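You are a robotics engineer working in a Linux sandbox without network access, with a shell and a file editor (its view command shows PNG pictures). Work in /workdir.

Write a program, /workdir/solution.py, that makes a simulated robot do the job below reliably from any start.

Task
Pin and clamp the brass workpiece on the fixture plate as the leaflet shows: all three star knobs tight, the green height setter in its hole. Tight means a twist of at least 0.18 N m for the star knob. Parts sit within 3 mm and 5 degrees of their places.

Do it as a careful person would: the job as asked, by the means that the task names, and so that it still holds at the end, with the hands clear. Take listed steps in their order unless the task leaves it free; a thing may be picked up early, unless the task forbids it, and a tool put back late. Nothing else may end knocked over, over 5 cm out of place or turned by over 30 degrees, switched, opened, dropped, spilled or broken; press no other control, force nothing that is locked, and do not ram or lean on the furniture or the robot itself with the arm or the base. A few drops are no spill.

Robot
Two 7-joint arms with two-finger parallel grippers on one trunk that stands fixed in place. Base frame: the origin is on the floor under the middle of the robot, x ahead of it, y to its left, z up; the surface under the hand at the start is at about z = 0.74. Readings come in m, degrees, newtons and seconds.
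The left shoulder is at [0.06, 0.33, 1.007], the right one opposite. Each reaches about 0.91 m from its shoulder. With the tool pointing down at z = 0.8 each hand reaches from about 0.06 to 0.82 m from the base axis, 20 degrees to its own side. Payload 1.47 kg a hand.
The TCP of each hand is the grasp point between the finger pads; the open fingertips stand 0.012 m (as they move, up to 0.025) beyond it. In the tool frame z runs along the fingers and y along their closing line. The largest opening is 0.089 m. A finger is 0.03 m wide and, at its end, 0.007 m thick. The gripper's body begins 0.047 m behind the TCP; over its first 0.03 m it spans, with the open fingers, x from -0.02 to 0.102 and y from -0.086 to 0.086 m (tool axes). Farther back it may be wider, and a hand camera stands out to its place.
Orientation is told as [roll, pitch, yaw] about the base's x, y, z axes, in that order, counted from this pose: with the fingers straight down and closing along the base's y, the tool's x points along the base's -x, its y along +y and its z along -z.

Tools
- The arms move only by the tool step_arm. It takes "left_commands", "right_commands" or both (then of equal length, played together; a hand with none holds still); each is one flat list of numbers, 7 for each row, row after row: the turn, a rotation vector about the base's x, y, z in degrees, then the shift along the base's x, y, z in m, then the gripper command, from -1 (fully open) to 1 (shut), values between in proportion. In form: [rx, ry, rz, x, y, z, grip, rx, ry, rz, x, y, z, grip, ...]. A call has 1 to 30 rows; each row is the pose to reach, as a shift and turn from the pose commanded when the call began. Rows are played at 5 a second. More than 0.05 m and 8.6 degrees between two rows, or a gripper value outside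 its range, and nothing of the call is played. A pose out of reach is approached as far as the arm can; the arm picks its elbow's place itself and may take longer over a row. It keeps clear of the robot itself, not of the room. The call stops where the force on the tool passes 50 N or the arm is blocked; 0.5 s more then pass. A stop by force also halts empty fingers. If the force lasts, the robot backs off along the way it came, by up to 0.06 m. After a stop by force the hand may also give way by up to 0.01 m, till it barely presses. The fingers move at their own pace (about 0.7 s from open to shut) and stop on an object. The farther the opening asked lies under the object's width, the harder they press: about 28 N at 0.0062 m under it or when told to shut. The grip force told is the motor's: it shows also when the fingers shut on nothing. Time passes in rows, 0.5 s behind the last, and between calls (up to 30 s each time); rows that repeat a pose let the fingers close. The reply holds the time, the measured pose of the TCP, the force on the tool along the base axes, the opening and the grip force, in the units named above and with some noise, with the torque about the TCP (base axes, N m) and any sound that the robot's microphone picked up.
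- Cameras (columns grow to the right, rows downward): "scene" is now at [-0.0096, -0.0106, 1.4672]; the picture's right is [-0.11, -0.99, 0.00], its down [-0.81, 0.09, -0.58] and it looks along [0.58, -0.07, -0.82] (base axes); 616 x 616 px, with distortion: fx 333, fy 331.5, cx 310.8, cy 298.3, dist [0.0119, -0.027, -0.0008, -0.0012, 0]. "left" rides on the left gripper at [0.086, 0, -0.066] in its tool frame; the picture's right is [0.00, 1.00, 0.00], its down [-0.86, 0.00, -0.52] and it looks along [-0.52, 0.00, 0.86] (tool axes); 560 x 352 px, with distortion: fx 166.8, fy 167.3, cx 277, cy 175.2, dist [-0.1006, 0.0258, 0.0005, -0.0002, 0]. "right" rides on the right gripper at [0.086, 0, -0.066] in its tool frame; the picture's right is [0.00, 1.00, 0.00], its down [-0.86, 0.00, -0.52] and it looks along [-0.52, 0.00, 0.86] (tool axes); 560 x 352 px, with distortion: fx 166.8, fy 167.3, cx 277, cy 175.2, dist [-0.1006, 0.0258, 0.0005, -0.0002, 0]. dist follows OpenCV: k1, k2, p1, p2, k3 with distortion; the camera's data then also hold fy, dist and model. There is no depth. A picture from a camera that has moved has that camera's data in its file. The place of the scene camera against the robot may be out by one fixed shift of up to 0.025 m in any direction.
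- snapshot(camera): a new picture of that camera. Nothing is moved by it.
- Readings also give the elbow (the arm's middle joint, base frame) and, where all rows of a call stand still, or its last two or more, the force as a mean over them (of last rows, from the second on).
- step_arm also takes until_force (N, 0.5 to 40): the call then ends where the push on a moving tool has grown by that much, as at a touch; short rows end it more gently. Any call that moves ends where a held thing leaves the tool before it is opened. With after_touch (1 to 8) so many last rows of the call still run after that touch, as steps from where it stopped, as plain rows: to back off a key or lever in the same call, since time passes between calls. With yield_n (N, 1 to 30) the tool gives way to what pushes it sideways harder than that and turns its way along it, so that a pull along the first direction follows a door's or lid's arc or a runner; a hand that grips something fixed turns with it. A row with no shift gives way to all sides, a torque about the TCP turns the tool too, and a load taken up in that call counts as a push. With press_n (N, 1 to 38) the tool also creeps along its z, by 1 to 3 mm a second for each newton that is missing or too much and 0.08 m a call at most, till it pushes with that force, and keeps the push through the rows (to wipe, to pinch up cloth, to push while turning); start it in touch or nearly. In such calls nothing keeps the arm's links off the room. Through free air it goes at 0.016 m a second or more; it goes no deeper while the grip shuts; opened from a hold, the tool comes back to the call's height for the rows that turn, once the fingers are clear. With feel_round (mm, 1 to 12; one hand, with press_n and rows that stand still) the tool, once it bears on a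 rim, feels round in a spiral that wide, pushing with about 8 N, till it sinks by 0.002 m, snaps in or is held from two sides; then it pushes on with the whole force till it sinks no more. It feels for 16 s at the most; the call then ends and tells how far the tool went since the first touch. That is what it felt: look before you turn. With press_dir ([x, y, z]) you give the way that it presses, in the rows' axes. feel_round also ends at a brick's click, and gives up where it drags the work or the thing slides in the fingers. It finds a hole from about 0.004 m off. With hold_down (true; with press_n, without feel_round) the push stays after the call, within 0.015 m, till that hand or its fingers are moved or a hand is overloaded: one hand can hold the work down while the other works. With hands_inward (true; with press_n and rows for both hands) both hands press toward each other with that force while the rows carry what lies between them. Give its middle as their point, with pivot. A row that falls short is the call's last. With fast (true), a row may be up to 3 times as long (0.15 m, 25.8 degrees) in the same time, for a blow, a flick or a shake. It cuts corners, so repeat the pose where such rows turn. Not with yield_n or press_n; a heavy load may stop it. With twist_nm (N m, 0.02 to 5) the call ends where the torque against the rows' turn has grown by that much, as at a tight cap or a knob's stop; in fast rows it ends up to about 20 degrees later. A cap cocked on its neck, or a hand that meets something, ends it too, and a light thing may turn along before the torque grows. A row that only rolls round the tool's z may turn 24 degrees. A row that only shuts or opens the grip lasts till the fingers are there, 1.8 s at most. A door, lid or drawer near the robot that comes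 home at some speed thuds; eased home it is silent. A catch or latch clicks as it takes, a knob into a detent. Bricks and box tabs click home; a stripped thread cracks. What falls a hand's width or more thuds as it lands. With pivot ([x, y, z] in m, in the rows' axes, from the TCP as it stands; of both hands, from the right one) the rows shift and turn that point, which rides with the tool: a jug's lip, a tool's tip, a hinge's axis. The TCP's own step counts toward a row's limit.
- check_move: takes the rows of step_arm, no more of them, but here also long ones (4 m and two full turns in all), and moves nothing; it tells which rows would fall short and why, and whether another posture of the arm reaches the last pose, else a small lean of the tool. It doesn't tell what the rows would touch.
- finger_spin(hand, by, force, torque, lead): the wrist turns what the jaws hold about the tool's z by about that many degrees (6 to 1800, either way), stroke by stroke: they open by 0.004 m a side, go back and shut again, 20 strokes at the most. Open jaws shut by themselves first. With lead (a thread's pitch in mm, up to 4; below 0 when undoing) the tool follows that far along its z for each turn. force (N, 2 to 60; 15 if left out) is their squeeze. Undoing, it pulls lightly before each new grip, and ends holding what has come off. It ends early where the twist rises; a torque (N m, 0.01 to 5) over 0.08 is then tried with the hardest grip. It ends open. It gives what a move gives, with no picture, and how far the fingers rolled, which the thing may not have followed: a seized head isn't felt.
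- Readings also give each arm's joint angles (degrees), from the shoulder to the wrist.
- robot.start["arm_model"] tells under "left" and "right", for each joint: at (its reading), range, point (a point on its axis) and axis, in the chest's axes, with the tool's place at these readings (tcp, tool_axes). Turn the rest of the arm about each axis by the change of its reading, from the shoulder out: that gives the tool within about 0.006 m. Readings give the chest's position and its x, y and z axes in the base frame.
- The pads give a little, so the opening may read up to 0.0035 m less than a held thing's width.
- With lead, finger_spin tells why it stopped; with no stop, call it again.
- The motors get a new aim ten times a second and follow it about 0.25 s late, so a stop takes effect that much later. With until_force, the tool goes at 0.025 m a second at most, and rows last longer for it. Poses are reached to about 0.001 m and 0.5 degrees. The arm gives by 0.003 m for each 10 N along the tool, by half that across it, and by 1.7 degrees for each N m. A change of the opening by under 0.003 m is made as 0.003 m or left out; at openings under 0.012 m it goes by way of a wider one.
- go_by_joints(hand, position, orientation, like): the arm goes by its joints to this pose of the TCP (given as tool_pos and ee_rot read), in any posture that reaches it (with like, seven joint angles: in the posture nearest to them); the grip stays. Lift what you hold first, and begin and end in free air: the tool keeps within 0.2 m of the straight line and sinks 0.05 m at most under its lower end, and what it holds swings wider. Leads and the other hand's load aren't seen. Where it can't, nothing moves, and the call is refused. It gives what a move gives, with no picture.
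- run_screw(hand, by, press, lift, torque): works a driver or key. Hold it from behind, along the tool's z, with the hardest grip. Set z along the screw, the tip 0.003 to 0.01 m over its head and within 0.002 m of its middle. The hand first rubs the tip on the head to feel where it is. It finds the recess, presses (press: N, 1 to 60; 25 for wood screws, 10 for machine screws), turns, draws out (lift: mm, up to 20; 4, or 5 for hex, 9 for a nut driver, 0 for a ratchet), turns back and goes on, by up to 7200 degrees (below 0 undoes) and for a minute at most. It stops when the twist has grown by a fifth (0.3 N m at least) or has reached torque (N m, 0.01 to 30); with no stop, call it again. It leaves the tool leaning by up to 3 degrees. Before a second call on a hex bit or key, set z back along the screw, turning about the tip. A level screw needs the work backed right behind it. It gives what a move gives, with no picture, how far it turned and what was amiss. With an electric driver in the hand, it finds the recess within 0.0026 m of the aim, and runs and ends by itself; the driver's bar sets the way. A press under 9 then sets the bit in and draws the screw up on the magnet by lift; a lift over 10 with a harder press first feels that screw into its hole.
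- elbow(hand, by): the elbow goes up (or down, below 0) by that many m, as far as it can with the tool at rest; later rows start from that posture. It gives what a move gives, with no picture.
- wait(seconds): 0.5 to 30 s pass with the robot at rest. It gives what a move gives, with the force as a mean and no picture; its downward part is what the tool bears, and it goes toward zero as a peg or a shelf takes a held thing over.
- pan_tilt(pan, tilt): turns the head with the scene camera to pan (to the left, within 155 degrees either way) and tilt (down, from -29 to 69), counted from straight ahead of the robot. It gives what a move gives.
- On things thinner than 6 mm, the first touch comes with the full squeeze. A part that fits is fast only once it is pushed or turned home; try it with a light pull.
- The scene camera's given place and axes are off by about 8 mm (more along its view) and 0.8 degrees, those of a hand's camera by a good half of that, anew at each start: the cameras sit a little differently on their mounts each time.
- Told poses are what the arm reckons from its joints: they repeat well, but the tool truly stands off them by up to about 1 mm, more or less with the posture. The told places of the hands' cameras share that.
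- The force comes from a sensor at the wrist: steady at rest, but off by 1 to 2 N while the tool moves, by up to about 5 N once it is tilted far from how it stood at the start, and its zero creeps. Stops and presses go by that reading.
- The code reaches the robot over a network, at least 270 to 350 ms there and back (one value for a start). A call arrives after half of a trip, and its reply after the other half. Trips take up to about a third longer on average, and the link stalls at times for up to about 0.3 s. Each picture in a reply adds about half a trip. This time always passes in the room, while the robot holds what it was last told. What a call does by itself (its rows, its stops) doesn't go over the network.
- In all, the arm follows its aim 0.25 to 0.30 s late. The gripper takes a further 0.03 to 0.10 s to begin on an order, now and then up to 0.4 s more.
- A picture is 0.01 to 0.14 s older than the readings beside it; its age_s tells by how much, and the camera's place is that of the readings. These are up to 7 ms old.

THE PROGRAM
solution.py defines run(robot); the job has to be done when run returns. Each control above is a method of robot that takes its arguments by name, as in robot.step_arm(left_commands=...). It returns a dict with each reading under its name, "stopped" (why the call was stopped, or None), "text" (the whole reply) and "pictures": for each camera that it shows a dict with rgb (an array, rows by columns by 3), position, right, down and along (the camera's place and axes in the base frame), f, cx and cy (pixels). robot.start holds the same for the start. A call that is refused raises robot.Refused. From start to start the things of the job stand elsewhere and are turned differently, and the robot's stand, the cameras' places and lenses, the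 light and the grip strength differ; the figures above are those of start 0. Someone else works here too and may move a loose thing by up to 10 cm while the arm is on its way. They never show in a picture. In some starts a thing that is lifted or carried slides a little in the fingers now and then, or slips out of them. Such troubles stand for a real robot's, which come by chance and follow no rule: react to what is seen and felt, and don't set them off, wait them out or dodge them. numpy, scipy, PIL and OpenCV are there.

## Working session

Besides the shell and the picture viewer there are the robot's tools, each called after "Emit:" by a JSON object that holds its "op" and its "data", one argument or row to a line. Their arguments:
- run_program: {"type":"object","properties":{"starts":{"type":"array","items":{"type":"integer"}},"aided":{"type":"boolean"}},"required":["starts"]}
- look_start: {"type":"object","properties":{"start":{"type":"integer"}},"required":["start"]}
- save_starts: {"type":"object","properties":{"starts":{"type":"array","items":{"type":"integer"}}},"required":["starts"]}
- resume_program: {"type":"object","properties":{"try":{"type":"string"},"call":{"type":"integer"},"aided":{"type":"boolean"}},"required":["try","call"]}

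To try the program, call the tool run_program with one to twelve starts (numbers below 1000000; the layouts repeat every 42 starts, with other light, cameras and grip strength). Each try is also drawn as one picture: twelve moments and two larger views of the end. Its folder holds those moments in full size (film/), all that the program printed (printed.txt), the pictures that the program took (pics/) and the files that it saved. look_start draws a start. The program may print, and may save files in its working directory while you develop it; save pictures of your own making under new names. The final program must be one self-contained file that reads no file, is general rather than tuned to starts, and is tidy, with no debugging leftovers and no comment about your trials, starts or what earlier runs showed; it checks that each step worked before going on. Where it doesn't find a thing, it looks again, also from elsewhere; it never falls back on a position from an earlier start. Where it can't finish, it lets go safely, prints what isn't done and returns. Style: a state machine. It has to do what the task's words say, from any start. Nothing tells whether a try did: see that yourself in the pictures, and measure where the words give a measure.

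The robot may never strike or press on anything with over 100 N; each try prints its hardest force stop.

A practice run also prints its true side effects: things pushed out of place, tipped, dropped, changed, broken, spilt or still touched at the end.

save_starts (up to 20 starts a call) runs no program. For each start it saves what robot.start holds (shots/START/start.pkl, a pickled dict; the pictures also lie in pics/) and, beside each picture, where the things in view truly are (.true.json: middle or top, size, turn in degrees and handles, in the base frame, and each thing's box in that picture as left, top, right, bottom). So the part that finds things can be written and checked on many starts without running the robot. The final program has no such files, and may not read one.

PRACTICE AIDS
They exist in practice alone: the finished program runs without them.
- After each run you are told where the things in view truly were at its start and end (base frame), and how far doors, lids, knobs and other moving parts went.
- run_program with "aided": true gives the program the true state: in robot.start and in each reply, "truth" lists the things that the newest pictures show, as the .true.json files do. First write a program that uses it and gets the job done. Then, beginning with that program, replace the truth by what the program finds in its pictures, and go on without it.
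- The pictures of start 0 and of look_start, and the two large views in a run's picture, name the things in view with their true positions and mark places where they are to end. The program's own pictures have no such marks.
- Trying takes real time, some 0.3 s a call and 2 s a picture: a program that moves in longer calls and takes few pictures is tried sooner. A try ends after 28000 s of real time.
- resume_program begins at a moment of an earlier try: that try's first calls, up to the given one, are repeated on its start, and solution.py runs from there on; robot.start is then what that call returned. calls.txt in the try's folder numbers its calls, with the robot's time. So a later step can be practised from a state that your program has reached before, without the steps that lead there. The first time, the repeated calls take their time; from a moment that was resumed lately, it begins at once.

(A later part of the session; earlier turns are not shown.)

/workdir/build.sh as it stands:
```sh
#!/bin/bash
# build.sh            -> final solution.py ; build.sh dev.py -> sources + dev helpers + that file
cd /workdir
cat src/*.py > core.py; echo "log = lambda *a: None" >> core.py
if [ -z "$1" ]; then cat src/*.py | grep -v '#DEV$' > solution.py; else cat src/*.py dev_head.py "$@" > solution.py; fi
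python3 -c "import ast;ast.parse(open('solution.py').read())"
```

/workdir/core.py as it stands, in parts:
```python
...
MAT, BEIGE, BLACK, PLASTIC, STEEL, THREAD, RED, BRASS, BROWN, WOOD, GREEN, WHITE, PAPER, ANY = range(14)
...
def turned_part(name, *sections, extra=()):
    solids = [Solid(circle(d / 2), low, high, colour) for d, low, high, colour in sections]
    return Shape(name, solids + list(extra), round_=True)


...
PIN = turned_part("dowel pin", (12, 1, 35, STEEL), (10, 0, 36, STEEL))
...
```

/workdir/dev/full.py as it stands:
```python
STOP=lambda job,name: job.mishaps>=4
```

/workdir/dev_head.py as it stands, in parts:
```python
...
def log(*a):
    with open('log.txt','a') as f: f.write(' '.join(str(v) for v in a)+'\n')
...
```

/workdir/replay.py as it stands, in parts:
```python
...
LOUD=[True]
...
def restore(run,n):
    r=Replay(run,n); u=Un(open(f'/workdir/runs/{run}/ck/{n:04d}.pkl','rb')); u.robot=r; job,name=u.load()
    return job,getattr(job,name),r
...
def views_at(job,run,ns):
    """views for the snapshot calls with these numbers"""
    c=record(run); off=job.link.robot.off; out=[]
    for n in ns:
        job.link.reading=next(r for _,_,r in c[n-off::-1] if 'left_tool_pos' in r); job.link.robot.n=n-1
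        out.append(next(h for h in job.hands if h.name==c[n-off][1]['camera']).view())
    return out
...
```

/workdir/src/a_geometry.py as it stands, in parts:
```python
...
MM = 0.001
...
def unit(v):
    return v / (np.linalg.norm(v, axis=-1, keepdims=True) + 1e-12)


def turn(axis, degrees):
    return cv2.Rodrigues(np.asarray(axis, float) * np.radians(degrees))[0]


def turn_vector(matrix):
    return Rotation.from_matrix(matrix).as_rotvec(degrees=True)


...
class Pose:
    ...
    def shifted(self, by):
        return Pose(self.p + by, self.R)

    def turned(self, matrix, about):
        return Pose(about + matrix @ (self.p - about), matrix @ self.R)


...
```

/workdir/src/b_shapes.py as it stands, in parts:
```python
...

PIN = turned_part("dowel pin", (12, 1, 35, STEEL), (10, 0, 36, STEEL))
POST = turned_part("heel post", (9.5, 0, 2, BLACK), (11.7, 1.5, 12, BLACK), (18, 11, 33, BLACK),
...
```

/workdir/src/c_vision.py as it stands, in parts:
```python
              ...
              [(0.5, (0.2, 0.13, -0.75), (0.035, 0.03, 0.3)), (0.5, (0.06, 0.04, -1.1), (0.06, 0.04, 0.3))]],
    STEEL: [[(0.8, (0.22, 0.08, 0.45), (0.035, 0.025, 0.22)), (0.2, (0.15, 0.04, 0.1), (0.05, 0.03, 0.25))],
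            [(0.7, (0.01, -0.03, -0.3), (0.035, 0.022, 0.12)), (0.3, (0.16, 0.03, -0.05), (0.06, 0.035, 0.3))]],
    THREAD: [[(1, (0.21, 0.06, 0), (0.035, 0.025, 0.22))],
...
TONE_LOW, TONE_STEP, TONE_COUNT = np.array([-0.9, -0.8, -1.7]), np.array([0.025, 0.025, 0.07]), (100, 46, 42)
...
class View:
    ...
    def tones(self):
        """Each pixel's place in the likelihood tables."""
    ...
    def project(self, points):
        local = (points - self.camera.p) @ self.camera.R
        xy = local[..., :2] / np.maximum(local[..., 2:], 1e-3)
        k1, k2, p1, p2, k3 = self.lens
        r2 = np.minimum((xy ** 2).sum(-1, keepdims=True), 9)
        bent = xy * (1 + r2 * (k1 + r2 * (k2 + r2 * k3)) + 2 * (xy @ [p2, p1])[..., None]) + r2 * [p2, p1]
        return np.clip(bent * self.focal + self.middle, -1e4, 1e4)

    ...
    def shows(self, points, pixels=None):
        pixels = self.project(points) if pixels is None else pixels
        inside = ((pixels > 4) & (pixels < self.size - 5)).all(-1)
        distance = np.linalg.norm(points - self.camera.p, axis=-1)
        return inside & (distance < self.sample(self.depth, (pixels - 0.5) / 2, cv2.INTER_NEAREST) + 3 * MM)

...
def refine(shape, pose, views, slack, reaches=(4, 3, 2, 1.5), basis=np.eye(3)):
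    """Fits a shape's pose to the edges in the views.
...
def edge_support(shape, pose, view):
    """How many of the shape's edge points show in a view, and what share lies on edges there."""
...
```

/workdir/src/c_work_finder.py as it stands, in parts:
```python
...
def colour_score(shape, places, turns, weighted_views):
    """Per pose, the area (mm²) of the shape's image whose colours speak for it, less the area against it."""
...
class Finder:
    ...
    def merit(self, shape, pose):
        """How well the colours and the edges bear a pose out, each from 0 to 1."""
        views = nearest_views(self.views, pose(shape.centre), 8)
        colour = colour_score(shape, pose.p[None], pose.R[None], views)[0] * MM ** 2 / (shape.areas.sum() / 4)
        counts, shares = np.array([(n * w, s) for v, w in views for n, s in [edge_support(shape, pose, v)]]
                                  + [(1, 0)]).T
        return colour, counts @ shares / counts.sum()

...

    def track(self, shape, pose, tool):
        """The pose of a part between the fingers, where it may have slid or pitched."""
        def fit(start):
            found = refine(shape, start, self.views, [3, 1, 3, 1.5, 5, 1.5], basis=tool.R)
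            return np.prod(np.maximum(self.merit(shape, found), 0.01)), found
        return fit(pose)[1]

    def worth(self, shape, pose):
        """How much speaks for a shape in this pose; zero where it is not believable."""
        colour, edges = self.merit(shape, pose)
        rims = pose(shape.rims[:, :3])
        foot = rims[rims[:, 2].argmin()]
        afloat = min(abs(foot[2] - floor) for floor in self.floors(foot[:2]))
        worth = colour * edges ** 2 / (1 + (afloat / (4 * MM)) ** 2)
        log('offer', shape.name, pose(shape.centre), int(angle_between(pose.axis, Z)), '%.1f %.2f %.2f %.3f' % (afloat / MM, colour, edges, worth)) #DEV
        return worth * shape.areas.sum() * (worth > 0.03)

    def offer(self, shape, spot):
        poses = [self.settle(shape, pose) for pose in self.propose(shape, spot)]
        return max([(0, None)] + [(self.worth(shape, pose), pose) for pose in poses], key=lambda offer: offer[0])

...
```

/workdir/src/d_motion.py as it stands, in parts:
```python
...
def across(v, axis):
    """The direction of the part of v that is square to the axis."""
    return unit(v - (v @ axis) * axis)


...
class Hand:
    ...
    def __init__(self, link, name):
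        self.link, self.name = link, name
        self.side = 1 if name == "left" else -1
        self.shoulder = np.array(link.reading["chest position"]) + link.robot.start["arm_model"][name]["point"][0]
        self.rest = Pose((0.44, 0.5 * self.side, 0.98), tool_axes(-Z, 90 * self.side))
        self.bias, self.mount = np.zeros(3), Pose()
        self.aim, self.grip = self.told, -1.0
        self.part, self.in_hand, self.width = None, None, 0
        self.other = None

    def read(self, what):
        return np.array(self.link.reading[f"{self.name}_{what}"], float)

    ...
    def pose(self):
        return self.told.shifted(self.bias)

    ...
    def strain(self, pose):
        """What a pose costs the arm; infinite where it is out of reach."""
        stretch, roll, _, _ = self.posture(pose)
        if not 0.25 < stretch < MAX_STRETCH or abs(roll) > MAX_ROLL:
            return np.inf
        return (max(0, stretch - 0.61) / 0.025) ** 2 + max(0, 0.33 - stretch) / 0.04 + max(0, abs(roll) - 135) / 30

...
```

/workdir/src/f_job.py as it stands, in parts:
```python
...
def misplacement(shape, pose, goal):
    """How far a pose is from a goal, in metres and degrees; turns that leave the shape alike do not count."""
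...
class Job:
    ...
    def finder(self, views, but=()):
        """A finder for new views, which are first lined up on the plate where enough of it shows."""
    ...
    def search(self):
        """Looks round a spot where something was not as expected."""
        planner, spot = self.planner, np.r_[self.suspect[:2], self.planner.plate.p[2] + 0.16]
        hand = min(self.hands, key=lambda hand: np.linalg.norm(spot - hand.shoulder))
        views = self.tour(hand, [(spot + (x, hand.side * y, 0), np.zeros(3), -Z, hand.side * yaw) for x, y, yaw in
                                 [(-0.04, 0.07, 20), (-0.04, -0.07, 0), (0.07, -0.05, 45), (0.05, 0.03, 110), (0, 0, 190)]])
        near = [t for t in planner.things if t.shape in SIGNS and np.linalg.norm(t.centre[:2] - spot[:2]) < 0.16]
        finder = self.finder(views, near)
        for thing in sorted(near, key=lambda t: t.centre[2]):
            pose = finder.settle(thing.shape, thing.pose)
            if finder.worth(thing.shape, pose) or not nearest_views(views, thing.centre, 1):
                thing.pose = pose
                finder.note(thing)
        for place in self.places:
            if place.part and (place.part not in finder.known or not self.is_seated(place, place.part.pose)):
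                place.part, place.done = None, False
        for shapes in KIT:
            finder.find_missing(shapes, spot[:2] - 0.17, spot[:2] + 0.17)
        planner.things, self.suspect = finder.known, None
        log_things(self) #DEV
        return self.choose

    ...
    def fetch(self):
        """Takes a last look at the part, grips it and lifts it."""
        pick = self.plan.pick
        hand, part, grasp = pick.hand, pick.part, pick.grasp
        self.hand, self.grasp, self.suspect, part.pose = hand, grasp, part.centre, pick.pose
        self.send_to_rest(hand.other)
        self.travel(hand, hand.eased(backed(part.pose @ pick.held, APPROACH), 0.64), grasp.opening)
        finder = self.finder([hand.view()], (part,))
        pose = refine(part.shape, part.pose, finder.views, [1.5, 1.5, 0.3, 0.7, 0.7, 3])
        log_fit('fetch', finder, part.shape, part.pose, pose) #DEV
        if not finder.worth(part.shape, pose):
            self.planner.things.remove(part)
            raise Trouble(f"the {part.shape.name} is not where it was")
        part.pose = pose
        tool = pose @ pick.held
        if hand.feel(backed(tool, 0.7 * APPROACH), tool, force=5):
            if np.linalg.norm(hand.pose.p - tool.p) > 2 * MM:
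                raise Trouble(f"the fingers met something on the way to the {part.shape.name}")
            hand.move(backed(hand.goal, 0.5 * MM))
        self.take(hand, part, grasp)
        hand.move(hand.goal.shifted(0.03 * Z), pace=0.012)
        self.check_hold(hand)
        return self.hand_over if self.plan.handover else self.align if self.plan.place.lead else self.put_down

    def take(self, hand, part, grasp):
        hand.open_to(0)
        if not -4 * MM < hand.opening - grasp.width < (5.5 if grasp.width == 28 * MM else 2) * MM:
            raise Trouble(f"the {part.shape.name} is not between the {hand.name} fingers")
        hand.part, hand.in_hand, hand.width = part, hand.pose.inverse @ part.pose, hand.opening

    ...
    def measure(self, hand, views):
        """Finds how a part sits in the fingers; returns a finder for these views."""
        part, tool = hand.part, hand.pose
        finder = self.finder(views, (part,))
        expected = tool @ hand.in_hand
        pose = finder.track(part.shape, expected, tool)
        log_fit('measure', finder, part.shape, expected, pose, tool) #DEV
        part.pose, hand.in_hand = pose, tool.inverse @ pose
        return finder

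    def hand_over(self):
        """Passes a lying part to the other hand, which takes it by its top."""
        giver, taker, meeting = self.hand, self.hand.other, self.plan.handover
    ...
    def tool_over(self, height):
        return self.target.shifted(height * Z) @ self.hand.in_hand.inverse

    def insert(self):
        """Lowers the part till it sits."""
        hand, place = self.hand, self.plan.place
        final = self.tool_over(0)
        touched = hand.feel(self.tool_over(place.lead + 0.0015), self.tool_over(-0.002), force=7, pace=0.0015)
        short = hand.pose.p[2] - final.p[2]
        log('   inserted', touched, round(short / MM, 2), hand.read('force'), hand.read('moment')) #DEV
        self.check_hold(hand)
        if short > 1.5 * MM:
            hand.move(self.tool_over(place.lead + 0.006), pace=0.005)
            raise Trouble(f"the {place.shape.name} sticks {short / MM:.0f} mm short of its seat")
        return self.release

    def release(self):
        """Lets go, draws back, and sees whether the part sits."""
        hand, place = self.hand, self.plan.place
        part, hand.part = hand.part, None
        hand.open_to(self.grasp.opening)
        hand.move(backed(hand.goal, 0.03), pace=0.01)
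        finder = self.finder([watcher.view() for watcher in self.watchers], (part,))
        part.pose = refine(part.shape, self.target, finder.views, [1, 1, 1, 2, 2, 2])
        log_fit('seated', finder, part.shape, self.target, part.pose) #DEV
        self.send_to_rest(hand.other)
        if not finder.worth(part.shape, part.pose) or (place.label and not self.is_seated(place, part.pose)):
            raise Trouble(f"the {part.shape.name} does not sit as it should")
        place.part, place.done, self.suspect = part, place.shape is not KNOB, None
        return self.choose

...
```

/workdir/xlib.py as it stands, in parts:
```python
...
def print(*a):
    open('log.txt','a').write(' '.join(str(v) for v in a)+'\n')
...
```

View /workdir/v/a.png

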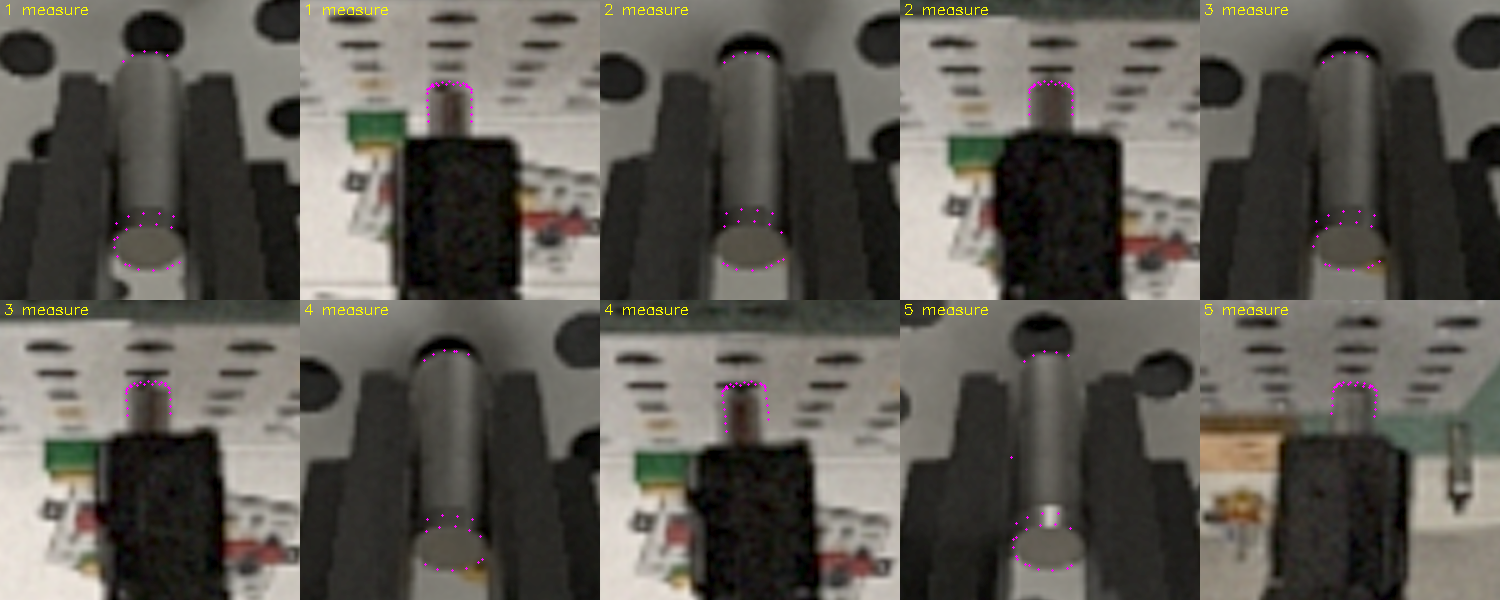

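```bash
cd /workdir && python3 - <<'E'
def sub(f,a,b):
    s=open(f).read(); assert s.count(a)==1,(f,a,s.count(a)); open(f,'w').write(s.replace(a,b))
s=open('src/c_work_finder.py').read()
a=s.index('    def track(self'); b=s.index('    def worth(self')
s=s[:a]+'''    def support(self, shape, pose):
        """What share of a shape's edges is borne out; the views count alike where they show enough."""
        counts, shares = np.transpose([edge_support(shape, pose, view) for view in self.views])
        counts = np.minimum(counts, 30)
        return counts @ shares / (counts.sum() + 3)

    def track(self, shape, pose, tool):
        """The pose of a part between the fingers, where it may have slid or pitched."""
        def rated(found):
            way = np.linalg.norm(found(shape.centre) - pose(shape.centre)) / MM
            angle = np.linalg.norm(turn_vector(found.R @ pose.R.T))
            return (self.support(shape, found) + 0.3 * self.merit(shape, found)[0]
                    - 0.02 * np.log1p(way ** 2 + (angle / 2) ** 2))

        pads, down = tool(15 * MM * Z), across(-Z, tool.R[:, 1])
        starts = [pose.turned(turn(tool.R[:, 1], pitch), pads).shifted((slide * down + aside * tool.R[:, 0]) * MM)
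                  for pitch, slide, aside in itertools.product((0, 6, -6, 13, -13, 22, -22), (0, -2.5, 2.5, 5, 8, 11), (0, -2.5, 2.5))]
        starts = starts[:1] + sorted(starts[1:], key=rated)[-10:]
        return max((refine(shape, start, self.views, [1.5, 0.7, 1.5, 0.7, 2, 0.7], (2.5, 2, 1.5, 1.5), tool.R)
                    for start in starts), key=rated)

'''+s[b:]
open('src/c_work_finder.py','w').write(s)
E
cat > t15.py <<'E'
from replay import *
LOUD[0]=False
data=[]
for run,n0,pairs in (('010_start24',56,[(59,60),(62,63),(65,66),(68,69),(80,81)]),('010_start1',56,[(60,61),(63,64)])):
    job,st,r=restore(run,n0); h=job.hand; ih=h.in_hand
    for p in pairs:
        V=views_at(job,run,p); f=job.finder(V,(h.part,)); data.append((f,h.pose@ih,h.pose))
for d,c in itertools.product((8.5,9.2,10,10.8),(1,1.5,2,2.5,3)):
    S=turned_part('p',(12,c,36-c,STEEL),(d,0,36,STEEL)); sc=[]
    for f,p,t in data:
        q=refine(S,p,f.views,[1.5,.7,1.5,.7,2,.7],(2.5,2,1.5,1.5),t.R); sc.append(f.support(S,q))
    print(d,c,np.mean(sc).round(3),np.round(sc,2))
t0=time.time()
for f,p,t in data:
    out=[]
    for sh,pi in (((0,0,0),0),((1,0,-4),5),((-3,0,-8),-10)):
        q=f.track(PIN,p.turned(turn(t.R[:,1],pi),t.p).shifted(t.R@np.array(sh)*MM),t)
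        out.append(np.r_[(q.p-p.p)@t.R/MM,(turn_vector(q.R@p.R.T)@t.R)[:2]].round(1))
    print(*out)
print(time.time()-t0)
# tones on the pin
for side in (0,1):
  T=[]
  for f,p,t in data:
    q=f.track(PIN,p,t)
    for v in f.views:
        P=q(PIN.skin); N=PIN.normals@q.R.T; ok=((unit(v.camera.p-P)*N).sum(1)>0.35)&v.shows(P)&((N[:,2]<.5)==side)
        if ok.sum():
            u,w=(v.project(P[ok])+.5).astype(int).T; tt=(np.array(np.unravel_index(v.tones[w,u],TONE_COUNT)).T+.5)*TONE_STEP+TONE_LOW
            print(side,ok.sum(),np.percentile(tt,[15,50,85],axis=0).round(2).T.tolist())
E
python3 t15.py
```

```text
8.5 1 0.727 [0.68 0.79 0.69 0.66 0.74 0.74 0.79]
8.5 1.5 0.724 [0.71 0.78 0.7  0.65 0.69 0.76 0.78]
8.5 2 0.728 [0.72 0.78 0.71 0.69 0.7  0.75 0.75]
8.5 2.5 0.702 [0.73 0.65 0.7  0.68 0.7  0.72 0.74]
8.5 3 0.643 [0.65 0.62 0.67 0.63 0.62 0.65 0.68]
9.2 1 0.755 [0.71 0.84 0.75 0.7  0.76 0.74 0.79]
9.2 1.5 0.755 [0.73 0.81 0.78 0.71 0.73 0.75 0.78]
9.2 2 0.765 [0.78 0.81 0.79 0.69 0.76 0.74 0.77]
9.2 2.5 0.753 [0.77 0.77 0.79 0.7  0.75 0.74 0.76]
9.2 3 0.69 [0.75 0.69 0.71 0.66 0.67 0.66 0.69]
10 1 0.706 [0.7  0.79 0.7  0.55 0.72 0.73 0.76]
10 1.5 0.74 [0.73 0.81 0.73 0.7  0.73 0.74 0.75]
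10 2 0.763 [0.77 0.81 0.77 0.74 0.75 0.75 0.75]
10 2.5 0.751 [0.76 0.78 0.77 0.75 0.75 0.71 0.73]
10 3 0.692 [0.72 0.72 0.71 0.67 0.69 0.65 0.69]
10.8 1 0.693 [0.66 0.75 0.66 0.59 0.76 0.7  0.74]
10.8 1.5 0.699 [0.66 0.74 0.7  0.66 0.74 0.67 0.73]
10.8 2 0.702 [0.71 0.73 0.71 0.7  0.7  0.66 0.71]
10.8 2.5 0.684 [0.68 0.72 0.7  0.7  0.7  0.6  0.67]
10.8 3 0.648 [0.67 0.65 0.67 0.66 0.7  0.58 0.61]
[ 0.2 -0.3  0.2 -0.   0.2] [ 0.6 -0.1 -1.3 -0.1 -2.6] [-12.4   0.   -4.4   0.1  -9.5]
[ 0.6 -0.7 -0.5 -0.1 -0.3] [ 0.5 -0.6 -0.8  0.  -1.7] [-2.6 -0.5  4.1 -0.   4.1]
[ 0.7 -0.5 -0.2  0.   0.2] [ 1.  -0.3 -1.2  0.  -2.1] [-11.9  -0.7  -8.1  -0.1 -16.3]
[ 1.  -0.2 -1.4 -0.1 -1.6] [ 0.6 -0.3 -1.2 -0.1 -0.9] [-1.9 -0.1  4.7 -0.1 10.1]
[-0.2  0.1 -0.2 -0.  -0. ] [-0.4  0.2 -0.1  0.  -0.5] [-12.4   0.1  -8.    0.  -15.8]
[-0.3  0.3 -0.5 -0.  -0.9] [-0.3  0.3 -0.6 -0.  -1.4] [ 1.5  0.4 -1.4  0.2 13. ]
[-0.1  0.7 -0.2 -0.1 -0.4] [-0.1  0.8 -0.4  0.  -1.2] [-3.2  1.   4.3 -0.1  3.4]
5.356754779815674
0 9 [[0.26, 0.29, 0.29], [0.01, 0.04, 0.04], [-0.39, -0.19, -0.19]]
0 9 [[0.26, 0.29, 0.29], [-0.01, 0.01, 0.04], [-0.33, -0.26, -0.26]]
0 9 [[0.26, 0.29, 0.29], [-0.01, 0.01, 0.04], [-0.39, -0.26, -0.21]]
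0 8 [[0.26, 0.29, 0.29], [0.01, 0.04, 0.04], [-0.46, -0.26, -0.19]]
0 7 [[0.26, 0.26, 0.26], [0.04, 0.04, 0.06], [-0.27, 0.02, 0.04]]
0 7 [[0.18, 0.26, 0.26], [0.04, 0.04, 0.06], [-0.54, -0.47, -0.39]]
0 6 [[0.16, 0.25, 0.26], [0.03, 0.05, 0.06], [-0.49, -0.47, -0.39]]
1 52 [[0.24, 0.24, 0.25], [0.06, 0.09, 0.1], [-0.57, -0.19, -0.1]]
1 21 [[0.26, 0.31, 0.39], [-0.01, 0.06, 0.09], [-0.47, -0.12, 0.16]]
1 49 [[0.24, 0.24, 0.26], [0.06, 0.09, 0.11], [-0.47, -0.26, 0.0]]
1 21 [[0.26, 0.31, 0.36], [0.01, 0.04, 0.06], [-0.47, -0.26, 0.02]]
1 51 [[0.24, 0.24, 0.26], [0.06, 0.09, 0.09], [-0.47, -0.26, -0.05]]
1 21 [[0.26, 0.26, 0.34], [0.01, 0.04, 0.09], [-0.68, -0.26, 0.23]]
1 52 [[0.24, 0.24, 0.26], [0.06, 0.09, 0.09], [-0.61, -0.26, -0.1]]
1 21 [[0.26, 0.34, 0.44], [-0.04, 0.06, 0.09], [-0.68, -0.4, 0.37]]
1 53 [[0.24, 0.24, 0.26], [0.09, 0.09, 0.09], [-0.68, -0.26, -0.04]]
1 18 [[0.24, 0.26, 0.29], [0.04, 0.04, 0.06], [-0.23, -0.05, 0.12]]
1 47 [[0.24, 0.24, 0.26], [0.06, 0.06, 0.09], [-0.61, -0.33, -0.19]]
1 37 [[0.2, 0.24, 0.26], [0.02, 0.04, 0.06], [-1.24, -0.33, 0.09]]
1 44 [[0.24, 0.24, 0.26], [0.04, 0.06, 0.06], [-0.65, -0.47, -0.33]]
1 40 [[0.21, 0.26, 0.37], [0.01, 0.04, 0.06], [-1.54, -0.37, 0.04]]
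```

```bash
cd /workdir && python3 - <<'E'
def sub(f,a,b):
    s=open(f).read(); assert s.count(a)==1,(f,a,s.count(a)); open(f,'w').write(s.replace(a,b))
sub('src/b_shapes.py','(12, 1, 35, STEEL), (10, 0, 36, STEEL)','(12, 2, 34, STEEL), (9.6, 0, 36, STEEL)')
sub('src/c_vision.py','''    STEEL: [[(0.8, (0.22, 0.08, 0.45), (0.035, 0.025, 0.22)), (0.2, (0.15, 0.04, 0.1), (0.05, 0.03, 0.25))],
            [(0.7, (0.01, -0.03, -0.3), (0.035, 0.022, 0.12)), (0.3, (0.16, 0.03, -0.05), (0.06, 0.035, 0.3))]],''','''    STEEL: [[(0.7, (0.22, 0.08, 0.45), (0.035, 0.025, 0.22)), (0.3, (0.21, 0.04, -0.1), (0.06, 0.03, 0.3))],
            [(0.55, (0.01, -0.03, -0.3), (0.035, 0.022, 0.12)), (0.25, (0.16, 0.03, -0.05), (0.06, 0.035, 0.3)),
             (0.2, (0.25, 0.07, -0.3), (0.03, 0.025, 0.22))]],''')
s=open('src/c_work_finder.py').read()
a=s.index('    def support(self'); b=s.index('    def worth(self')
s=s[:a]+'''    def track(self, shape, pose, tool):
        """The pose of a part between the fingers, where it may have slid or pitched."""
        def rated(found):
            way = np.linalg.norm(found(shape.centre) - pose(shape.centre)) / MM
            angle = np.linalg.norm(turn_vector(found.R @ pose.R.T))
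            edges = sum(count * (share - 0.35) for count, share in (edge_support(shape, found, view) for view in self.views))
            colour = colour_score(shape, found.p[None], found.R[None], [(view, 1) for view in self.views])[0]
            return edges + 0.6 * colour * (MM / shape.step) ** 2 - 0.8 * np.log1p(way ** 2 + (angle / 2) ** 2)

        pads, down = tool(15 * MM * Z), across(-Z, tool.R[:, 1])
        starts = [pose.turned(turn(tool.R[:, 1], pitch), pads).shifted((slide * down + aside * tool.R[:, 0]) * MM)
                  for pitch, slide, aside in itertools.product((0, 6, -6, 13, -13, 22, -22), (0, -2, 2, 4, 6, 8, 10), (0, -2, 2))]
        starts = starts[:1] + sorted(starts[1:], key=rated)[-10:]
        return max((refine(shape, start, self.views, [1.5, 0.7, 1.5, 0.7, 2, 0.7], (2.5, 2, 1.5, 1.5), tool.R)
                    for start in starts), key=rated)

'''+s[b:]
open('src/c_work_finder.py','w').write(s)
E
cat > t15.py <<'E'
from replay import *
LOUD[0]=False
data=[]
for run,n0,pairs in (('010_start24',56,[(59,60),(62,63),(65,66),(68,69),(80,81)]),('010_start1',56,[(60,61),(63,64)])):
    job,st,r=restore(run,n0); h=job.hand; ih=h.in_hand
    for p in pairs:
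        V=views_at(job,run,p); f=job.finder(V,(h.part,)); data.append((f,h.pose@ih,h.pose))
t0=time.time()
for f,p,t in data:
    out=[]
    for sh,pi in (((0,0,0),0),((1,0,-4),5),((-1,0,-8),-10)):
        q=f.track(PIN,p.turned(turn(t.R[:,1],pi),t(.012*Z)).shifted(t.R@np.array(sh)*MM),t)
        out.append(np.r_[(q.p-p.p)@t.R/MM,(turn_vector(q.R@p.R.T)@t.R)[:2]].round(1))
    print(*out, np.round(f.merit(PIN,q),2))
print(time.time()-t0)
E
python3 t15.py
```

```text
[ 0.5 -0.5  0.  -0.1  0.6] [ 0.6 -0.4 -0.2 -0.1 -0. ] [ 0.5 -0.5  0.5 -0.1  1.7] [0.09 0.79]
[ 0.8 -0.7 -0.2 -0.1  0.4] [ 0.7 -0.7 -0.2 -0.1  0.3] [ 0.6 -0.7  0.5  0.   1.9] [0.01 0.8 ]
[ 0.9 -0.6 -0.1 -0.1  0.7] [ 1.2 -0.5 -0.7 -0.1 -0.2] [ 0.8 -0.4 -0.5 -0.1 -0.6] [0.02 0.75]
[ 0.7 -0.7 -0.2 -0.   0.5] [ 0.6 -0.6 -0.1 -0.1  0.5] [ 0.  -0.7  1.2 -0.   2.3] [0.04 0.78]
[ 0.1  0.2 -0.1  0.1  1. ] [ 0.   0.2 -0.1  0.1  0.7] [-0.2  0.3 -0.3  0.1 -0.3] [0.01 0.69]
[ 0.3  0.3 -0.4  0.   1.1] [ 0.5  0.2 -0.2  0.1  2.1] [ 0.3  0.3 -0.1  0.1  1.8] [0.16 0.79]
[ 0.6  0.7 -0.3  0.1  1. ] [ 0.8  0.6 -0.1  0.   2. ] [ 0.5  0.6 -0.   0.   1.6] [0.06 0.84]
4.338740110397339
```

```bash
cd /workdir && python3 - <<'E'
def sub(f,a,b):
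    s=open(f).read(); assert s.count(a)==1,(f,a,s.count(a)); open(f,'w').write(s.replace(a,b))
sub('src/c_work_finder.py','''    def offer(self, shape, spot):''','''    def bears_out(self, shape, pose):
        """Whether a thing is seen where it is expected."""
        colour, edges = self.merit(shape, pose)
        return edges + 0.5 * np.clip(colour, -0.4, 0.4) > 0.42

    def offer(self, shape, spot):''')
J='src/f_job.py'
sub(J,"if finder.worth(thing.shape, pose) or not","if finder.bears_out(thing.shape, pose) or not")
sub(J,"if not finder.worth(part.shape, pose):","if not finder.bears_out(part.shape, pose):")
sub(J,"if not finder.worth(part.shape, part.pose) or","if not finder.bears_out(part.shape, part.pose) or")
sub(J,"hand.part, hand.in_hand, hand.width = part, hand.pose.inverse @ part.pose, hand.opening","""hand.part, hand.width = part, hand.opening
        hand.in_hand = hand.as_gripped = hand.pose.inverse @ part.pose""")
sub(J,"expected = tool @ hand.in_hand","expected = tool @ hand.as_gripped")
sub(J,"""        part.pose, hand.in_hand = pose, tool.inverse @ pose
""","""        part.pose, hand.in_hand = pose, tool.inverse @ pose
        way, angle = misplacement(part.shape, pose, expected)
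        if way > 2 * MM or angle > 4:
            hand.as_gripped = hand.in_hand
""")
sub(J,"if short > 1.5 * MM:","if short > 3 * MM:")
sub(J,"self.tool_over(-0.002), force=7","self.tool_over(-0.003), force=7")
sub('src/d_motion.py',"self.part, self.in_hand, self.width = None, None, 0","self.part, self.in_hand, self.as_gripped, self.width = None, None, None, 0")
sub('src/d_motion.py',"max(0, 0.33 - stretch) / 0.04","(max(0, 0.42 - stretch) / 0.07) ** 2")
E
./build.sh dev/full.py
```

```text
(no output)
```

Emit:
{"op": "run_program", "data": {
  "starts": [24,1],
  "aided": false
}}

```text
start 24: the program ran to its end; ended at 547 s after 245 calls; force stops 0; side effects: none; picture: runs/011_start24/film.png
truly, at the start (base frame, m): dowel pin middle [0.481, 0.176, 0.758], turned -125.0 degrees; dowel pin middle [0.528, 0.224, 0.758], turned -91.0 degrees; brown spoil board middle [0.467, -0.409, 0.746], turned 165.0 degrees; brass workpiece middle [0.439, -0.222, 0.745], turned -7.0 degrees; black heel post middle [0.683, 0.129, 0.761], turned 107.0 degrees; red strap clamp middle [0.402, 0.054, 0.745], turned -11.0 degrees; black heel post middle [0.466, 0.276, 0.761], turned -102.0 degrees; red strap clamp middle [0.419, 0.135, 0.745], turned -112.0 degrees; black heel post middle [0.723, 0.257, 0.761], turned 36.0 degrees; red strap clamp middle [0.449, -0.045, 0.745], turned -55.0 degrees; green height setter middle [0.657, -0.062, 0.755], turned -156.0 degrees; star knob middle [0.56, -0.25, 0.754], turned 49.0 degrees; star knob middle [0.408, -0.133, 0.754], turned 75.0 degrees; star knob middle [0.576, -0.353, 0.754], turned 139.0 degrees; knob holder middle [0.633, -0.31, 0.759], turned -90.0 degrees; pin holder middle [0.613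, 0.185, 0.748], turned -90.0 degrees
truly, at the end (base frame, m): dowel pin middle [0.543, -0.035, 0.762], turned -123.0 degrees; dowel pin middle [0.543, -0.085, 0.762], turned 36.0 degrees; brown spoil board middle [0.543, -0.059, 0.762], turned 90.0 degrees; brass workpiece middle [0.544, -0.06, 0.773], turned -90.0 degrees; black heel post middle [0.543, 0.04, 0.766], turned 6.0 degrees; red strap clamp middle [0.402, 0.054, 0.745], turned -11.0 degrees; black heel post middle [0.466, 0.276, 0.761], turned -102.0 degrees; red strap clamp middle [0.419, 0.135, 0.745], turned -112.0 degrees; black heel post middle [0.618, -0.06, 0.766], turned 122.0 degrees; red strap clamp middle [0.449, -0.045, 0.745], turned -55.0 degrees; green height setter middle [0.657, -0.062, 0.755], turned -156.0 degrees; star knob middle [0.56, -0.25, 0.754], turned 49.0 degrees; star knob middle [0.408, -0.133, 0.754], turned 75.0 degrees; star knob middle [0.576, -0.353, 0.754], turned 139.0 degrees; pin holder middle [0.613, 0.185, 0.748], turned -90.0 degrees; silver thumb nut middle [0.57, 0.59, 0.748], turned -90.0 degrees
insert: the dowel pin sticks 8 mm short of its seat
insert: the heel post sticks 9 mm short of its seat
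insert: the heel post sticks 9 mm short of its seat
fetch: the right hand stopped: out of reach
ERR SystemError('stop')
t 546.8 cpu 51

start 1: the program ran to its end; ended at 1405 s after 492 calls; force stops 0; side effects: none; picture: runs/011_start1/film.png
truly, at the start (base frame, m): dowel pin middle [0.533, 0.169, 0.758], turned -73.0 degrees; dowel pin middle [0.493, 0.157, 0.758], turned 85.0 degrees; brown spoil board middle [0.536, -0.365, 0.746], turned 63.0 degrees; brass workpiece middle [0.416, -0.261, 0.745], turned -9.0 degrees; black heel post middle [0.719, 0.306, 0.761], turned -106.0 degrees; red strap clamp middle [0.407, 0.199, 0.745], turned 158.0 degrees; black heel post middle [0.674, -0.051, 0.761], turned 123.0 degrees; red strap clamp middle [0.389, 0.123, 0.745], turned 157.0 degrees; black heel post middle [0.452, 0.319, 0.761], turned 20.0 degrees; red strap clamp middle [0.414, 0.035, 0.745], turned -130.0 degrees; green height setter middle [0.684, 0.056, 0.755], turned 42.0 degrees; star knob middle [0.456, -0.173, 0.754], turned 121.0 degrees; star knob middle [0.558, -0.214, 0.754], turned 140.0 degrees; star knob middle [0.437, -0.349, 0.754], turned -63.0 degrees; knob holder middle [0.633, -0.26, 0.759], turned -90.0 degrees; tallest rib middle [0.44, -0.506, 0.807], turned -90.0 degrees
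truly, at the end (base frame, m): dowel pin middle [0.543, 0.015, 0.762], turned -75.0 degrees; dowel pin middle [0.543, -0.035, 0.762], turned -109.0 degrees; brown spoil board middle [0.543, -0.01, 0.762], turned -90.0 degrees; brass workpiece middle [0.543, -0.01, 0.773], turned -90.0 degrees; red strap clamp middle [0.592, -0.01, 0.783], turned 180.0 degrees; red strap clamp middle [0.544, -0.084, 0.783], turned 89.0 degrees; black heel post middle [0.543, -0.11, 0.766], turned 19.0 degrees; red strap clamp middle [0.544, 0.064, 0.783], turned -90.0 degrees; green height setter middle [0.618, -0.085, 0.76], turned -160.0 degrees; star knob middle [0.593, -0.01, 0.782], turned 100.0 degrees; star knob middle [0.543, 0.065, 0.782], turned 144.0 degrees; star knob middle [0.543, -0.085, 0.782], turned 70.0 degrees; tallest rib middle [0.44, -0.506, 0.807], turned -90.0 degrees; shortest rib middle [0.44, -0.578, 0.78], turned -90.0 degrees; tail bone middle [0.44, -0.542, 0.765], turned -90.0 degrees; skull half middle [0.439, -0.614, 0.763], turned 0.0 degrees
fetch: the right hand stopped: out of reach
The set-up is complete.
t 1405.0 cpu 77
```

View /workdir/runs/011_start1/film.png

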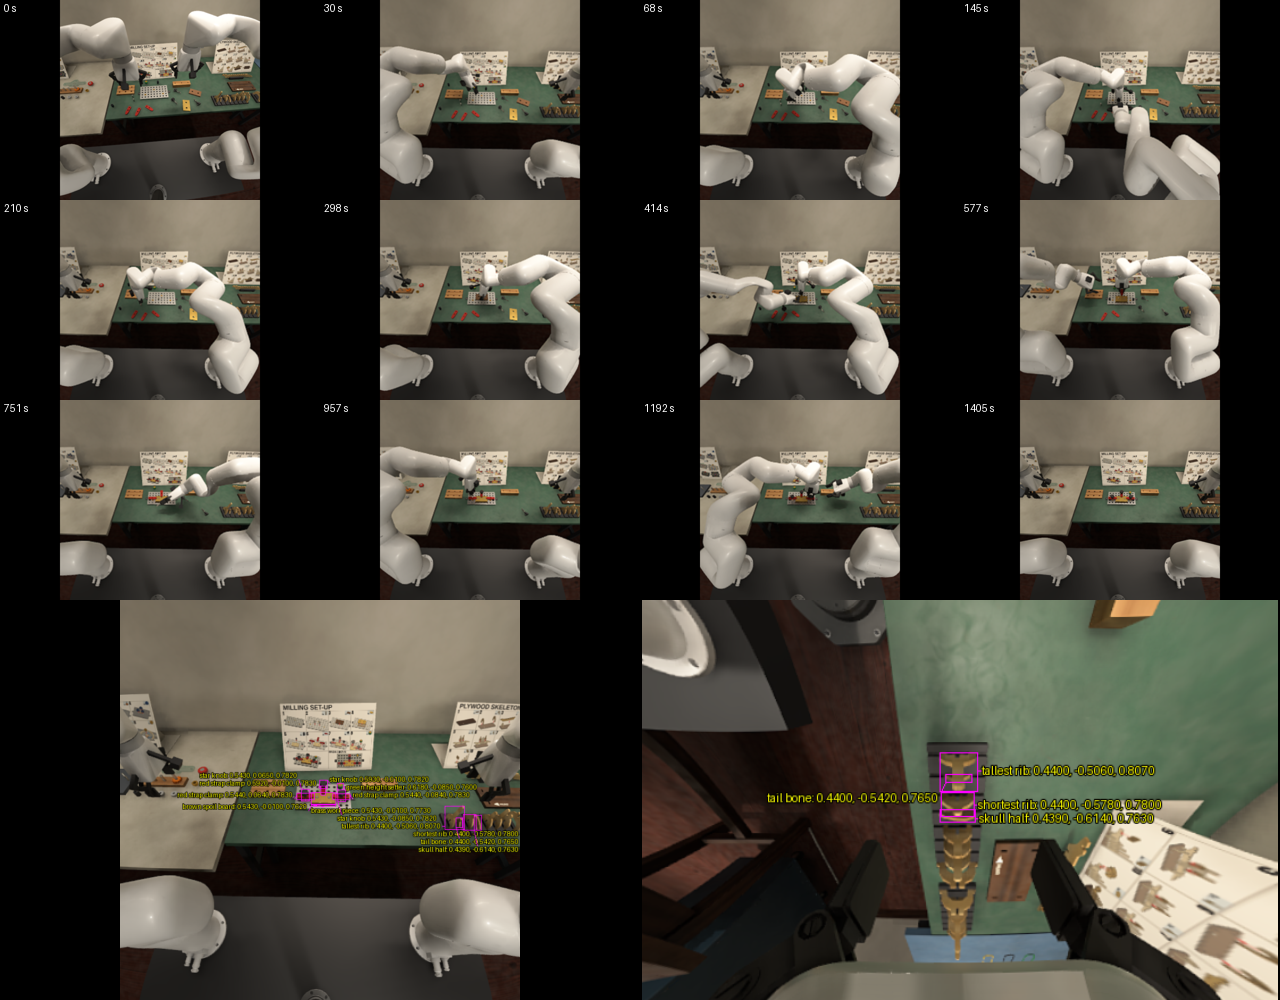

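```bash
cd /workdir && grep -v -e miss -e '^offer' -e thing -e 'elbow' -e 'STATE [cfrai]' runs/011_start1/log.txt | cut -c1-330 | sed -e "s/stopped in row.*row's line, as far along as the tool got/TOUCH/" | awk 'NR>150' | head -120
```

```text
   [422 t=1115.5] finger_spin {'hand': 'left', 'by': 1800, 'force': 15, 'torque': 0.3, 'lead': 1.25} ['fingers rolled: 411.0', 'strokes: 5', 'stopped: the twist at the wrist rose to the torque asked for']
   spin [-0.0004  0.0001 -0.0007] [ 0.   -0.03 -0.01] 0.0424 [ 17.   25.5  13.1 108.5  -7.9  46.4  -1.8]
PLAN right knob right knob 1.3 right [ 0.4373 -0.3508  0.7542] handover
   fit 66 fetch star knob [ 0.11 -0.01 -0.  ] [ 0.03  0.31 -0.08] merit [0.61 0.78] [0.79]
STATE hand_over 1139.2 431 68
   fit 67 measure star knob [-0.46  0.38 -0.56] [0.05 1.2  0.01] merit [-0.09  0.64] [0.52, 0.64]
   fit 68 measure star knob [ 0.93  0.93 -0.29] [ 0.18  0.7  -0.2 ] merit [0.2 0.7] [0.68, 0.76]
   off [ 1.1448 -1.0354 44.4007] [-0.16 -0.76  0.11]
   fit 69 measure star knob [0.75 0.62 0.11] [ 0.21  0.25 -0.18] merit [0.33 0.66] [0.67, 0.62]
   off [-0.2221  0.2796 35.3989] [-0.01  0.4   0.09]
   inserted False -0.6 [-1.3  1.3  3.4] [ 0.    0.17 -0.02]
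   fit 70 seated star knob [-0.02 -0.16 -0.76] [ 0.97  0.28 -0.53] merit [0.04 0.64] [0.6, 0.7]
STATE tighten 1203.9 456 72
   [460 t=1279.2] finger_spin {'hand': 'right', 'by': 1800, 'force': 15, 'torque': 0.3, 'lead': 1.25} ['fingers rolled: 1170.0', 'strokes: 7']
   spin [-0.0003  0.0011 -0.0033] [ 0.03 -0.04  0.01] 0.0424 [ 63.2  30.  -40.4 109.5  25.7  49.7 175. ]
   [461 t=1334.2] finger_spin {'hand': 'right', 'by': 1800, 'force': 15, 'torque': 0.3, 'lead': 1.25} ['fingers rolled: 270.0', 'strokes: 7', 'stopped: the twist at the wrist rose to the torque asked for']
   spin [ 0.0002  0.0005 -0.0008] [ 0.05 -0.02  0.01] 0.0424 [ 86.   55.  -74.  106.4  58.4  67.4 101.2]
PLAN height setter height setter 0.5 left [0.6842 0.0548 0.7551] 
   fit 71 fetch height setter [-0.27 -0.09 -0.04] [-0.05 -0.07  0.15] merit [0.59 0.71] [0.72]
   fit 72 measure height setter [ 1.6  -1.02  0.25] [-0.28 -0.2  -0.  ] merit [0.13 0.81] [0.83, 0.67]
   off [ 0.018  -1.3491 22.7184] [ 0.34  0.1  -0.05]
   fit 73 measure height setter [ 1.31 -0.89  0.54] [-0.26 -0.24  0.  ] merit [0.11 0.83] [0.84, 0.58]
   off [-0.2553  0.6617 15.0305] [-0.08  0.09 -0.06]
   fit 74 measure height setter [ 1.17 -0.73  0.76] [-0.3  -0.51 -0.  ] merit [0.15 0.82] [0.83, 0.58]
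   off [-0.1951 -0.1669 14.8166] [ 0.17 -0.01 -0.05]
   inserted False -0.78 [-1.1  0.9  2.7] [0.07 0.02 0.  ]
   fit 75 seated height setter [ 0.33  0.22 -0.73] [ 1.39 -0.51 -0.  ] merit [0.14 0.72] [0.75, 0.61]
```

```bash
cd /workdir && cat > lg.sh <<'E'
#!/bin/bash
# lg.sh RUN [pattern]
grep -v -e ' miss' -e '^offer' -e '   thing' -e '\] elbow' runs/$1/log.txt | sed -e "s/stopped in row.*row's line, as far along as the tool got/TOUCH/" -e 's/  */ /g' | cut -c1-260 | grep -E "${2:-.}"
E
chmod +x lg.sh; ./lg.sh 011_start1 'PLAN|inserted|spin|TROUBLE|stopped|reach|click|thud|sound' | head -48; echo; ./lg.sh 011_start24 'PLAN|inserted|TROUBLE|off|stopped|reach'
```

```text
PLAN left pin left pin 0.0 left [0.5331 0.1684 0.7581] 
 inserted False -1.25 [-1.9 3.3 3.4] [0.18 0.06 0. ]
PLAN right pin right pin 0.0 right [0.4932 0.1558 0.7581] 
 [84 t=169.4] step_arm {} ['right hand out of reach, approached as far as the arm can: row 14 (row 14: the arm is stretched; short by 0.028 m and 2.0 degrees)']
TROUBLE the right hand stopped: out of reach
 [86 t=173.5] step_arm {} ['right hand out of reach, approached as far as the arm can: row 4 (row 4: joint 6 at its end (1 is at the shoulder); short by 0.01 m and 1.0 degrees)']
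PLAN right pin right pin 0.1 right [0.4937 0.1563 0.7581] 
 inserted False -1.07 [-1.9 -2.4 4.7] [-0.09 0.01 0.01]
PLAN spoil board spoil board 1.0 right [ 0.5368 -0.367 0.7461] 
 inserted False 0.1 [-1.3 -0.9 5.3] [-0.13 0.15 0.02]
PLAN workpiece workpiece 0.8 left [ 0.4161 -0.2625 0.7451] 
 inserted True 0.15 [ 0. -0.7 -2.7] [ 0.13 -0.03 -0.02]
PLAN far post far post 0.1 right [ 0.6743 -0.052 0.7611] 
 inserted False -0.02 [-2.7 -0.8 5.3] [-0.13 0.04 0. ]
PLAN left post left post 0.2 left [0.7193 0.304 0.7611] 
 inserted False -0.17 [-1.7 0.7 3.8] [0.05 0.05 0. ]
PLAN right post right post 1.3 left [0.4528 0.3184 0.7611] 
 inserted False 0.35 [-1.5 1.2 4.6] [ 0.12 0.1 -0.02]
PLAN far clamp far clamp 0.7 right [0.408 0.1981 0.7451] 
 inserted False 0.39 [-1.6 -0.6 4.7] [-0.03 -0.09 0. ]
PLAN left clamp left clamp 1.0 right [0.4145 0.0335 0.7451] 
 inserted False -0.06 [-0.7 -1.4 5.2] [0.05 0.04 0.04]
PLAN right clamp right clamp 1.1 right [0.3896 0.1229 0.7453] 
 inserted True 0.62 [0. 0.2 0.9] [-0.05 0.01 0.01]
PLAN far knob far knob 0.9 left [ 0.4561 -0.1746 0.7543] handover
 inserted False -1.18 [-4.7 -1.9 4.8] [-0.04 -0.02 0.02]
 [376 t=860.9] finger_spin {'hand': 'left', 'by': 1800, 'force': 15, 'torque': 0.3, 'lead': 1.25} ['fingers rolled: 1000.0', 'strokes: 7']
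 spin [-0.0003 0.0009 -0.0012] [ 0. 0.02 -0.02] 0.0424 [ 5.7 46.1 37.7 83.2 -30.8 60.6 -157.3]
 [377 t=906.8] finger_spin {'hand': 'left', 'by': 1800, 'force': 15, 'torque': 0.3, 'lead': 1.25} ['fingers rolled: 462.0', 'strokes: 5', 'stopped: the twist at the wrist rose to the torque asked for']
 spin [-0.0003 -0.0006 -0.0006] [ 0. 0.02 -0.02] 0.0424 [ 20.7 40.5 15.9 84.6 -12.7 55.8 -39.9]
PLAN left knob left knob 0.9 right [ 0.5583 -0.2158 0.7545] handover
 inserted False -1.13 [-1.5 1.7 3.9] [-0.09 0.04 -0.02]
 [421 t=1070.6] finger_spin {'hand': 'left', 'by': 1800, 'force': 15, 'torque': 0.3, 'lead': 1.25} ['fingers rolled: 1060.0', 'strokes: 7']
 spin [-0.0002 0.0008 -0.0016] [-0.03 0.04 -0.02] 0.0424 [ -12.7 34.7 47.4 106.9 -31.9 52.1 -172. ]
 [422 t=1115.5] finger_spin {'hand': 'left', 'by': 1800, 'force': 15, 'torque': 0.3, 'lead': 1.25} ['fingers rolled: 411.0', 'strokes: 5', 'stopped: the twist at the wrist rose to the torque asked for']
 spin [-0.0004 0.0001 -0.0007] [ 0. -0.03 -0.01] 0.0424 [ 17. 25.5 13.1 108.5 -7.9 46.4 -1.8]
PLAN right knob right knob 1.3 right [ 0.4373 -0.3508 0.7542] handover
 inserted False -0.6 [-1.3 1.3 3.4] [ 0. 0.17 -0.02]
 [460 t=1279.2] finger_spin {'hand': 'right', 'by': 1800, 'force': 15, 'torque': 0.3, 'lead': 1.25} ['fingers rolled: 1170.0', 'strokes: 7']
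 spin [-0.0003 0.0011 -0.0033] [ 0.03 -0.04 0.01] 0.0424 [ 63.2 30. -40.4 109.5 25.7 49.7 175. ]
 [461 t=1334.2] finger_spin {'hand': 'right', 'by': 1800, 'force': 15, 'torque': 0.3, 'lead': 1.25} ['fingers rolled: 270.0', 'strokes: 7', 'stopped: the twist at the wrist rose to the torque asked for']
 spin [ 0.0002 0.0005 -0.0008] [ 0.05 -0.02 0.01] 0.0424 [ 86. 55. -74. 106.4 58.4 67.4 101.2]
PLAN height setter height setter 0.5 left [0.6842 0.0548 0.7551] 
 inserted False -0.78 [-1.1 0.9 2.7] [0.07 0.02 0. ]

PLAN left pin left pin 0.0 right [0.4825 0.177 0.7574] 
 off [ 0.8188 -0.2018 24.4044] [-0.54 -0.28 -0.22]
 off [-0.3358 0.1469 15.6246] [-0.17 -0.5 0.28]
 inserted False 0.42 [-2.4 -1. 6. ] [-0.16 0.11 0.01]
PLAN right pin right pin 0.0 left [0.5296 0.2246 0.7574] 
 off [-0.5274 0.882 22.1392] [-1.19 -0.87 -0.13]
 off [ 0.8705 -0.0073 15.6752] [-0.43 -0.46 -0.13]
 off [ 0.6548 0.0238 15.7939] [-0.02 -0.03 -0.13]
 inserted True 8.2 [-0.7 0.4 -0.2] [0.04 0.04 0. ]
TROUBLE the dowel pin sticks 8 mm short of its seat
 off [ 1.5195 1.4722 25.7842] [-1.33 0.44 -0.13]
 off [ 0.0809 0.0215 16.5773] [ 0.02 0.04 -0.13]
 inserted False -0.32 [-1.5 1.2 3.8] [ 0.1 0.06 -0.01]
PLAN spoil board spoil board 1.8 right [ 0.4678 -0.4079 0.7454] 
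 off [ 1.5124 0.6006 36.5357] [-0.63 0.3 -0.32]
 off [-0.1402 -0.215 28.6092] [-0.52 -0.47 0.14]
 inserted True 0.01 [-0.5 -0.1 0.7] [-0.05 -0.03 -0.01]
PLAN workpiece workpiece 0.5 left [ 0.4403 -0.2212 0.7444] 
 off [ 0.4464 0.9872 23.7315] [-0.03 0.28 0.05]
 off [-0.0532 0.1466 16.1942] [0.3 0.24 0.04]
 inserted True 0.29 [ 0.1 -0.4 -2.3] [ 0.09 -0.06 -0.02]
PLAN far post far post 0.5 left [0.724 0.2579 0.7604] 
 off [ 2.5134 -0.4019 23.5607] [-0.85 -0.57 0.03]
 off [ 1.0515 -0.6015 14.5073] [-0.02 -0.66 0.03]
 off [ 0.4916 -0.0998 15.1199] [0.1 0.1 0.04]
 inserted True 0.32 [-1.1 -0.3 -0.3] [0.06 0. 0. ]
PLAN left post left post 0.6 left [0.6841 0.13 0.7604] 
 off [-0.4022 1.1798 22.8446] [ 0.6 -0.39 0.04]
 off [ 0.4413 -0.6714 15.2124] [-0.28 0.28 0.06]
 off [ 0.4981 -0.0253 14.6475] [ 0.07 -0.32 0.04]
 inserted True 9.14 [-0.6 0.2 -0.3] [0.03 0. 0. ]
TROUBLE the heel post sticks 9 mm short of its seat
 off [ 1.9699 -0.0921 23.4806] [-0.3 0.09 -0.04]
 off [-0.7376 -0.6131 15.0471] [-0.34 -0.01 -0.03]
 off [ 0.0859 -0.5119 14.6901] [-0.17 -0.03 -0.04]
 inserted True 9.19 [-0.4 0.3 -0.5] [ 0.03 0. -0.01]
TROUBLE the heel post sticks 9 mm short of its seat
 off [ 0.9507 0.9752 23.7146] [ 1.69 -0.79 0.24]
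 off [-0.2771 -0.7697 14.9177] [-1. 0.82 0.26]
 off [ 0.8368 0.1078 15.101 ] [ 0.2 -0.12 0.15]
 off [ 0.5788 -0.1299 15.316 ] [0.36 0.03 0.14]
 inserted True 0.3 [ 0.4 -0.3 0. ] [0.06 0.08 0. ]
PLAN right post right post 1.0 right [0.4675 0.277 0.7604] 
 [245 t=546.8] step_arm {} ['right hand out of reach, approached as far as the arm can: row 15 (row 15: the arm is stretched; short by 0.018 m and 1.0 degrees)']
TROUBLE the right hand stopped: out of reach
```

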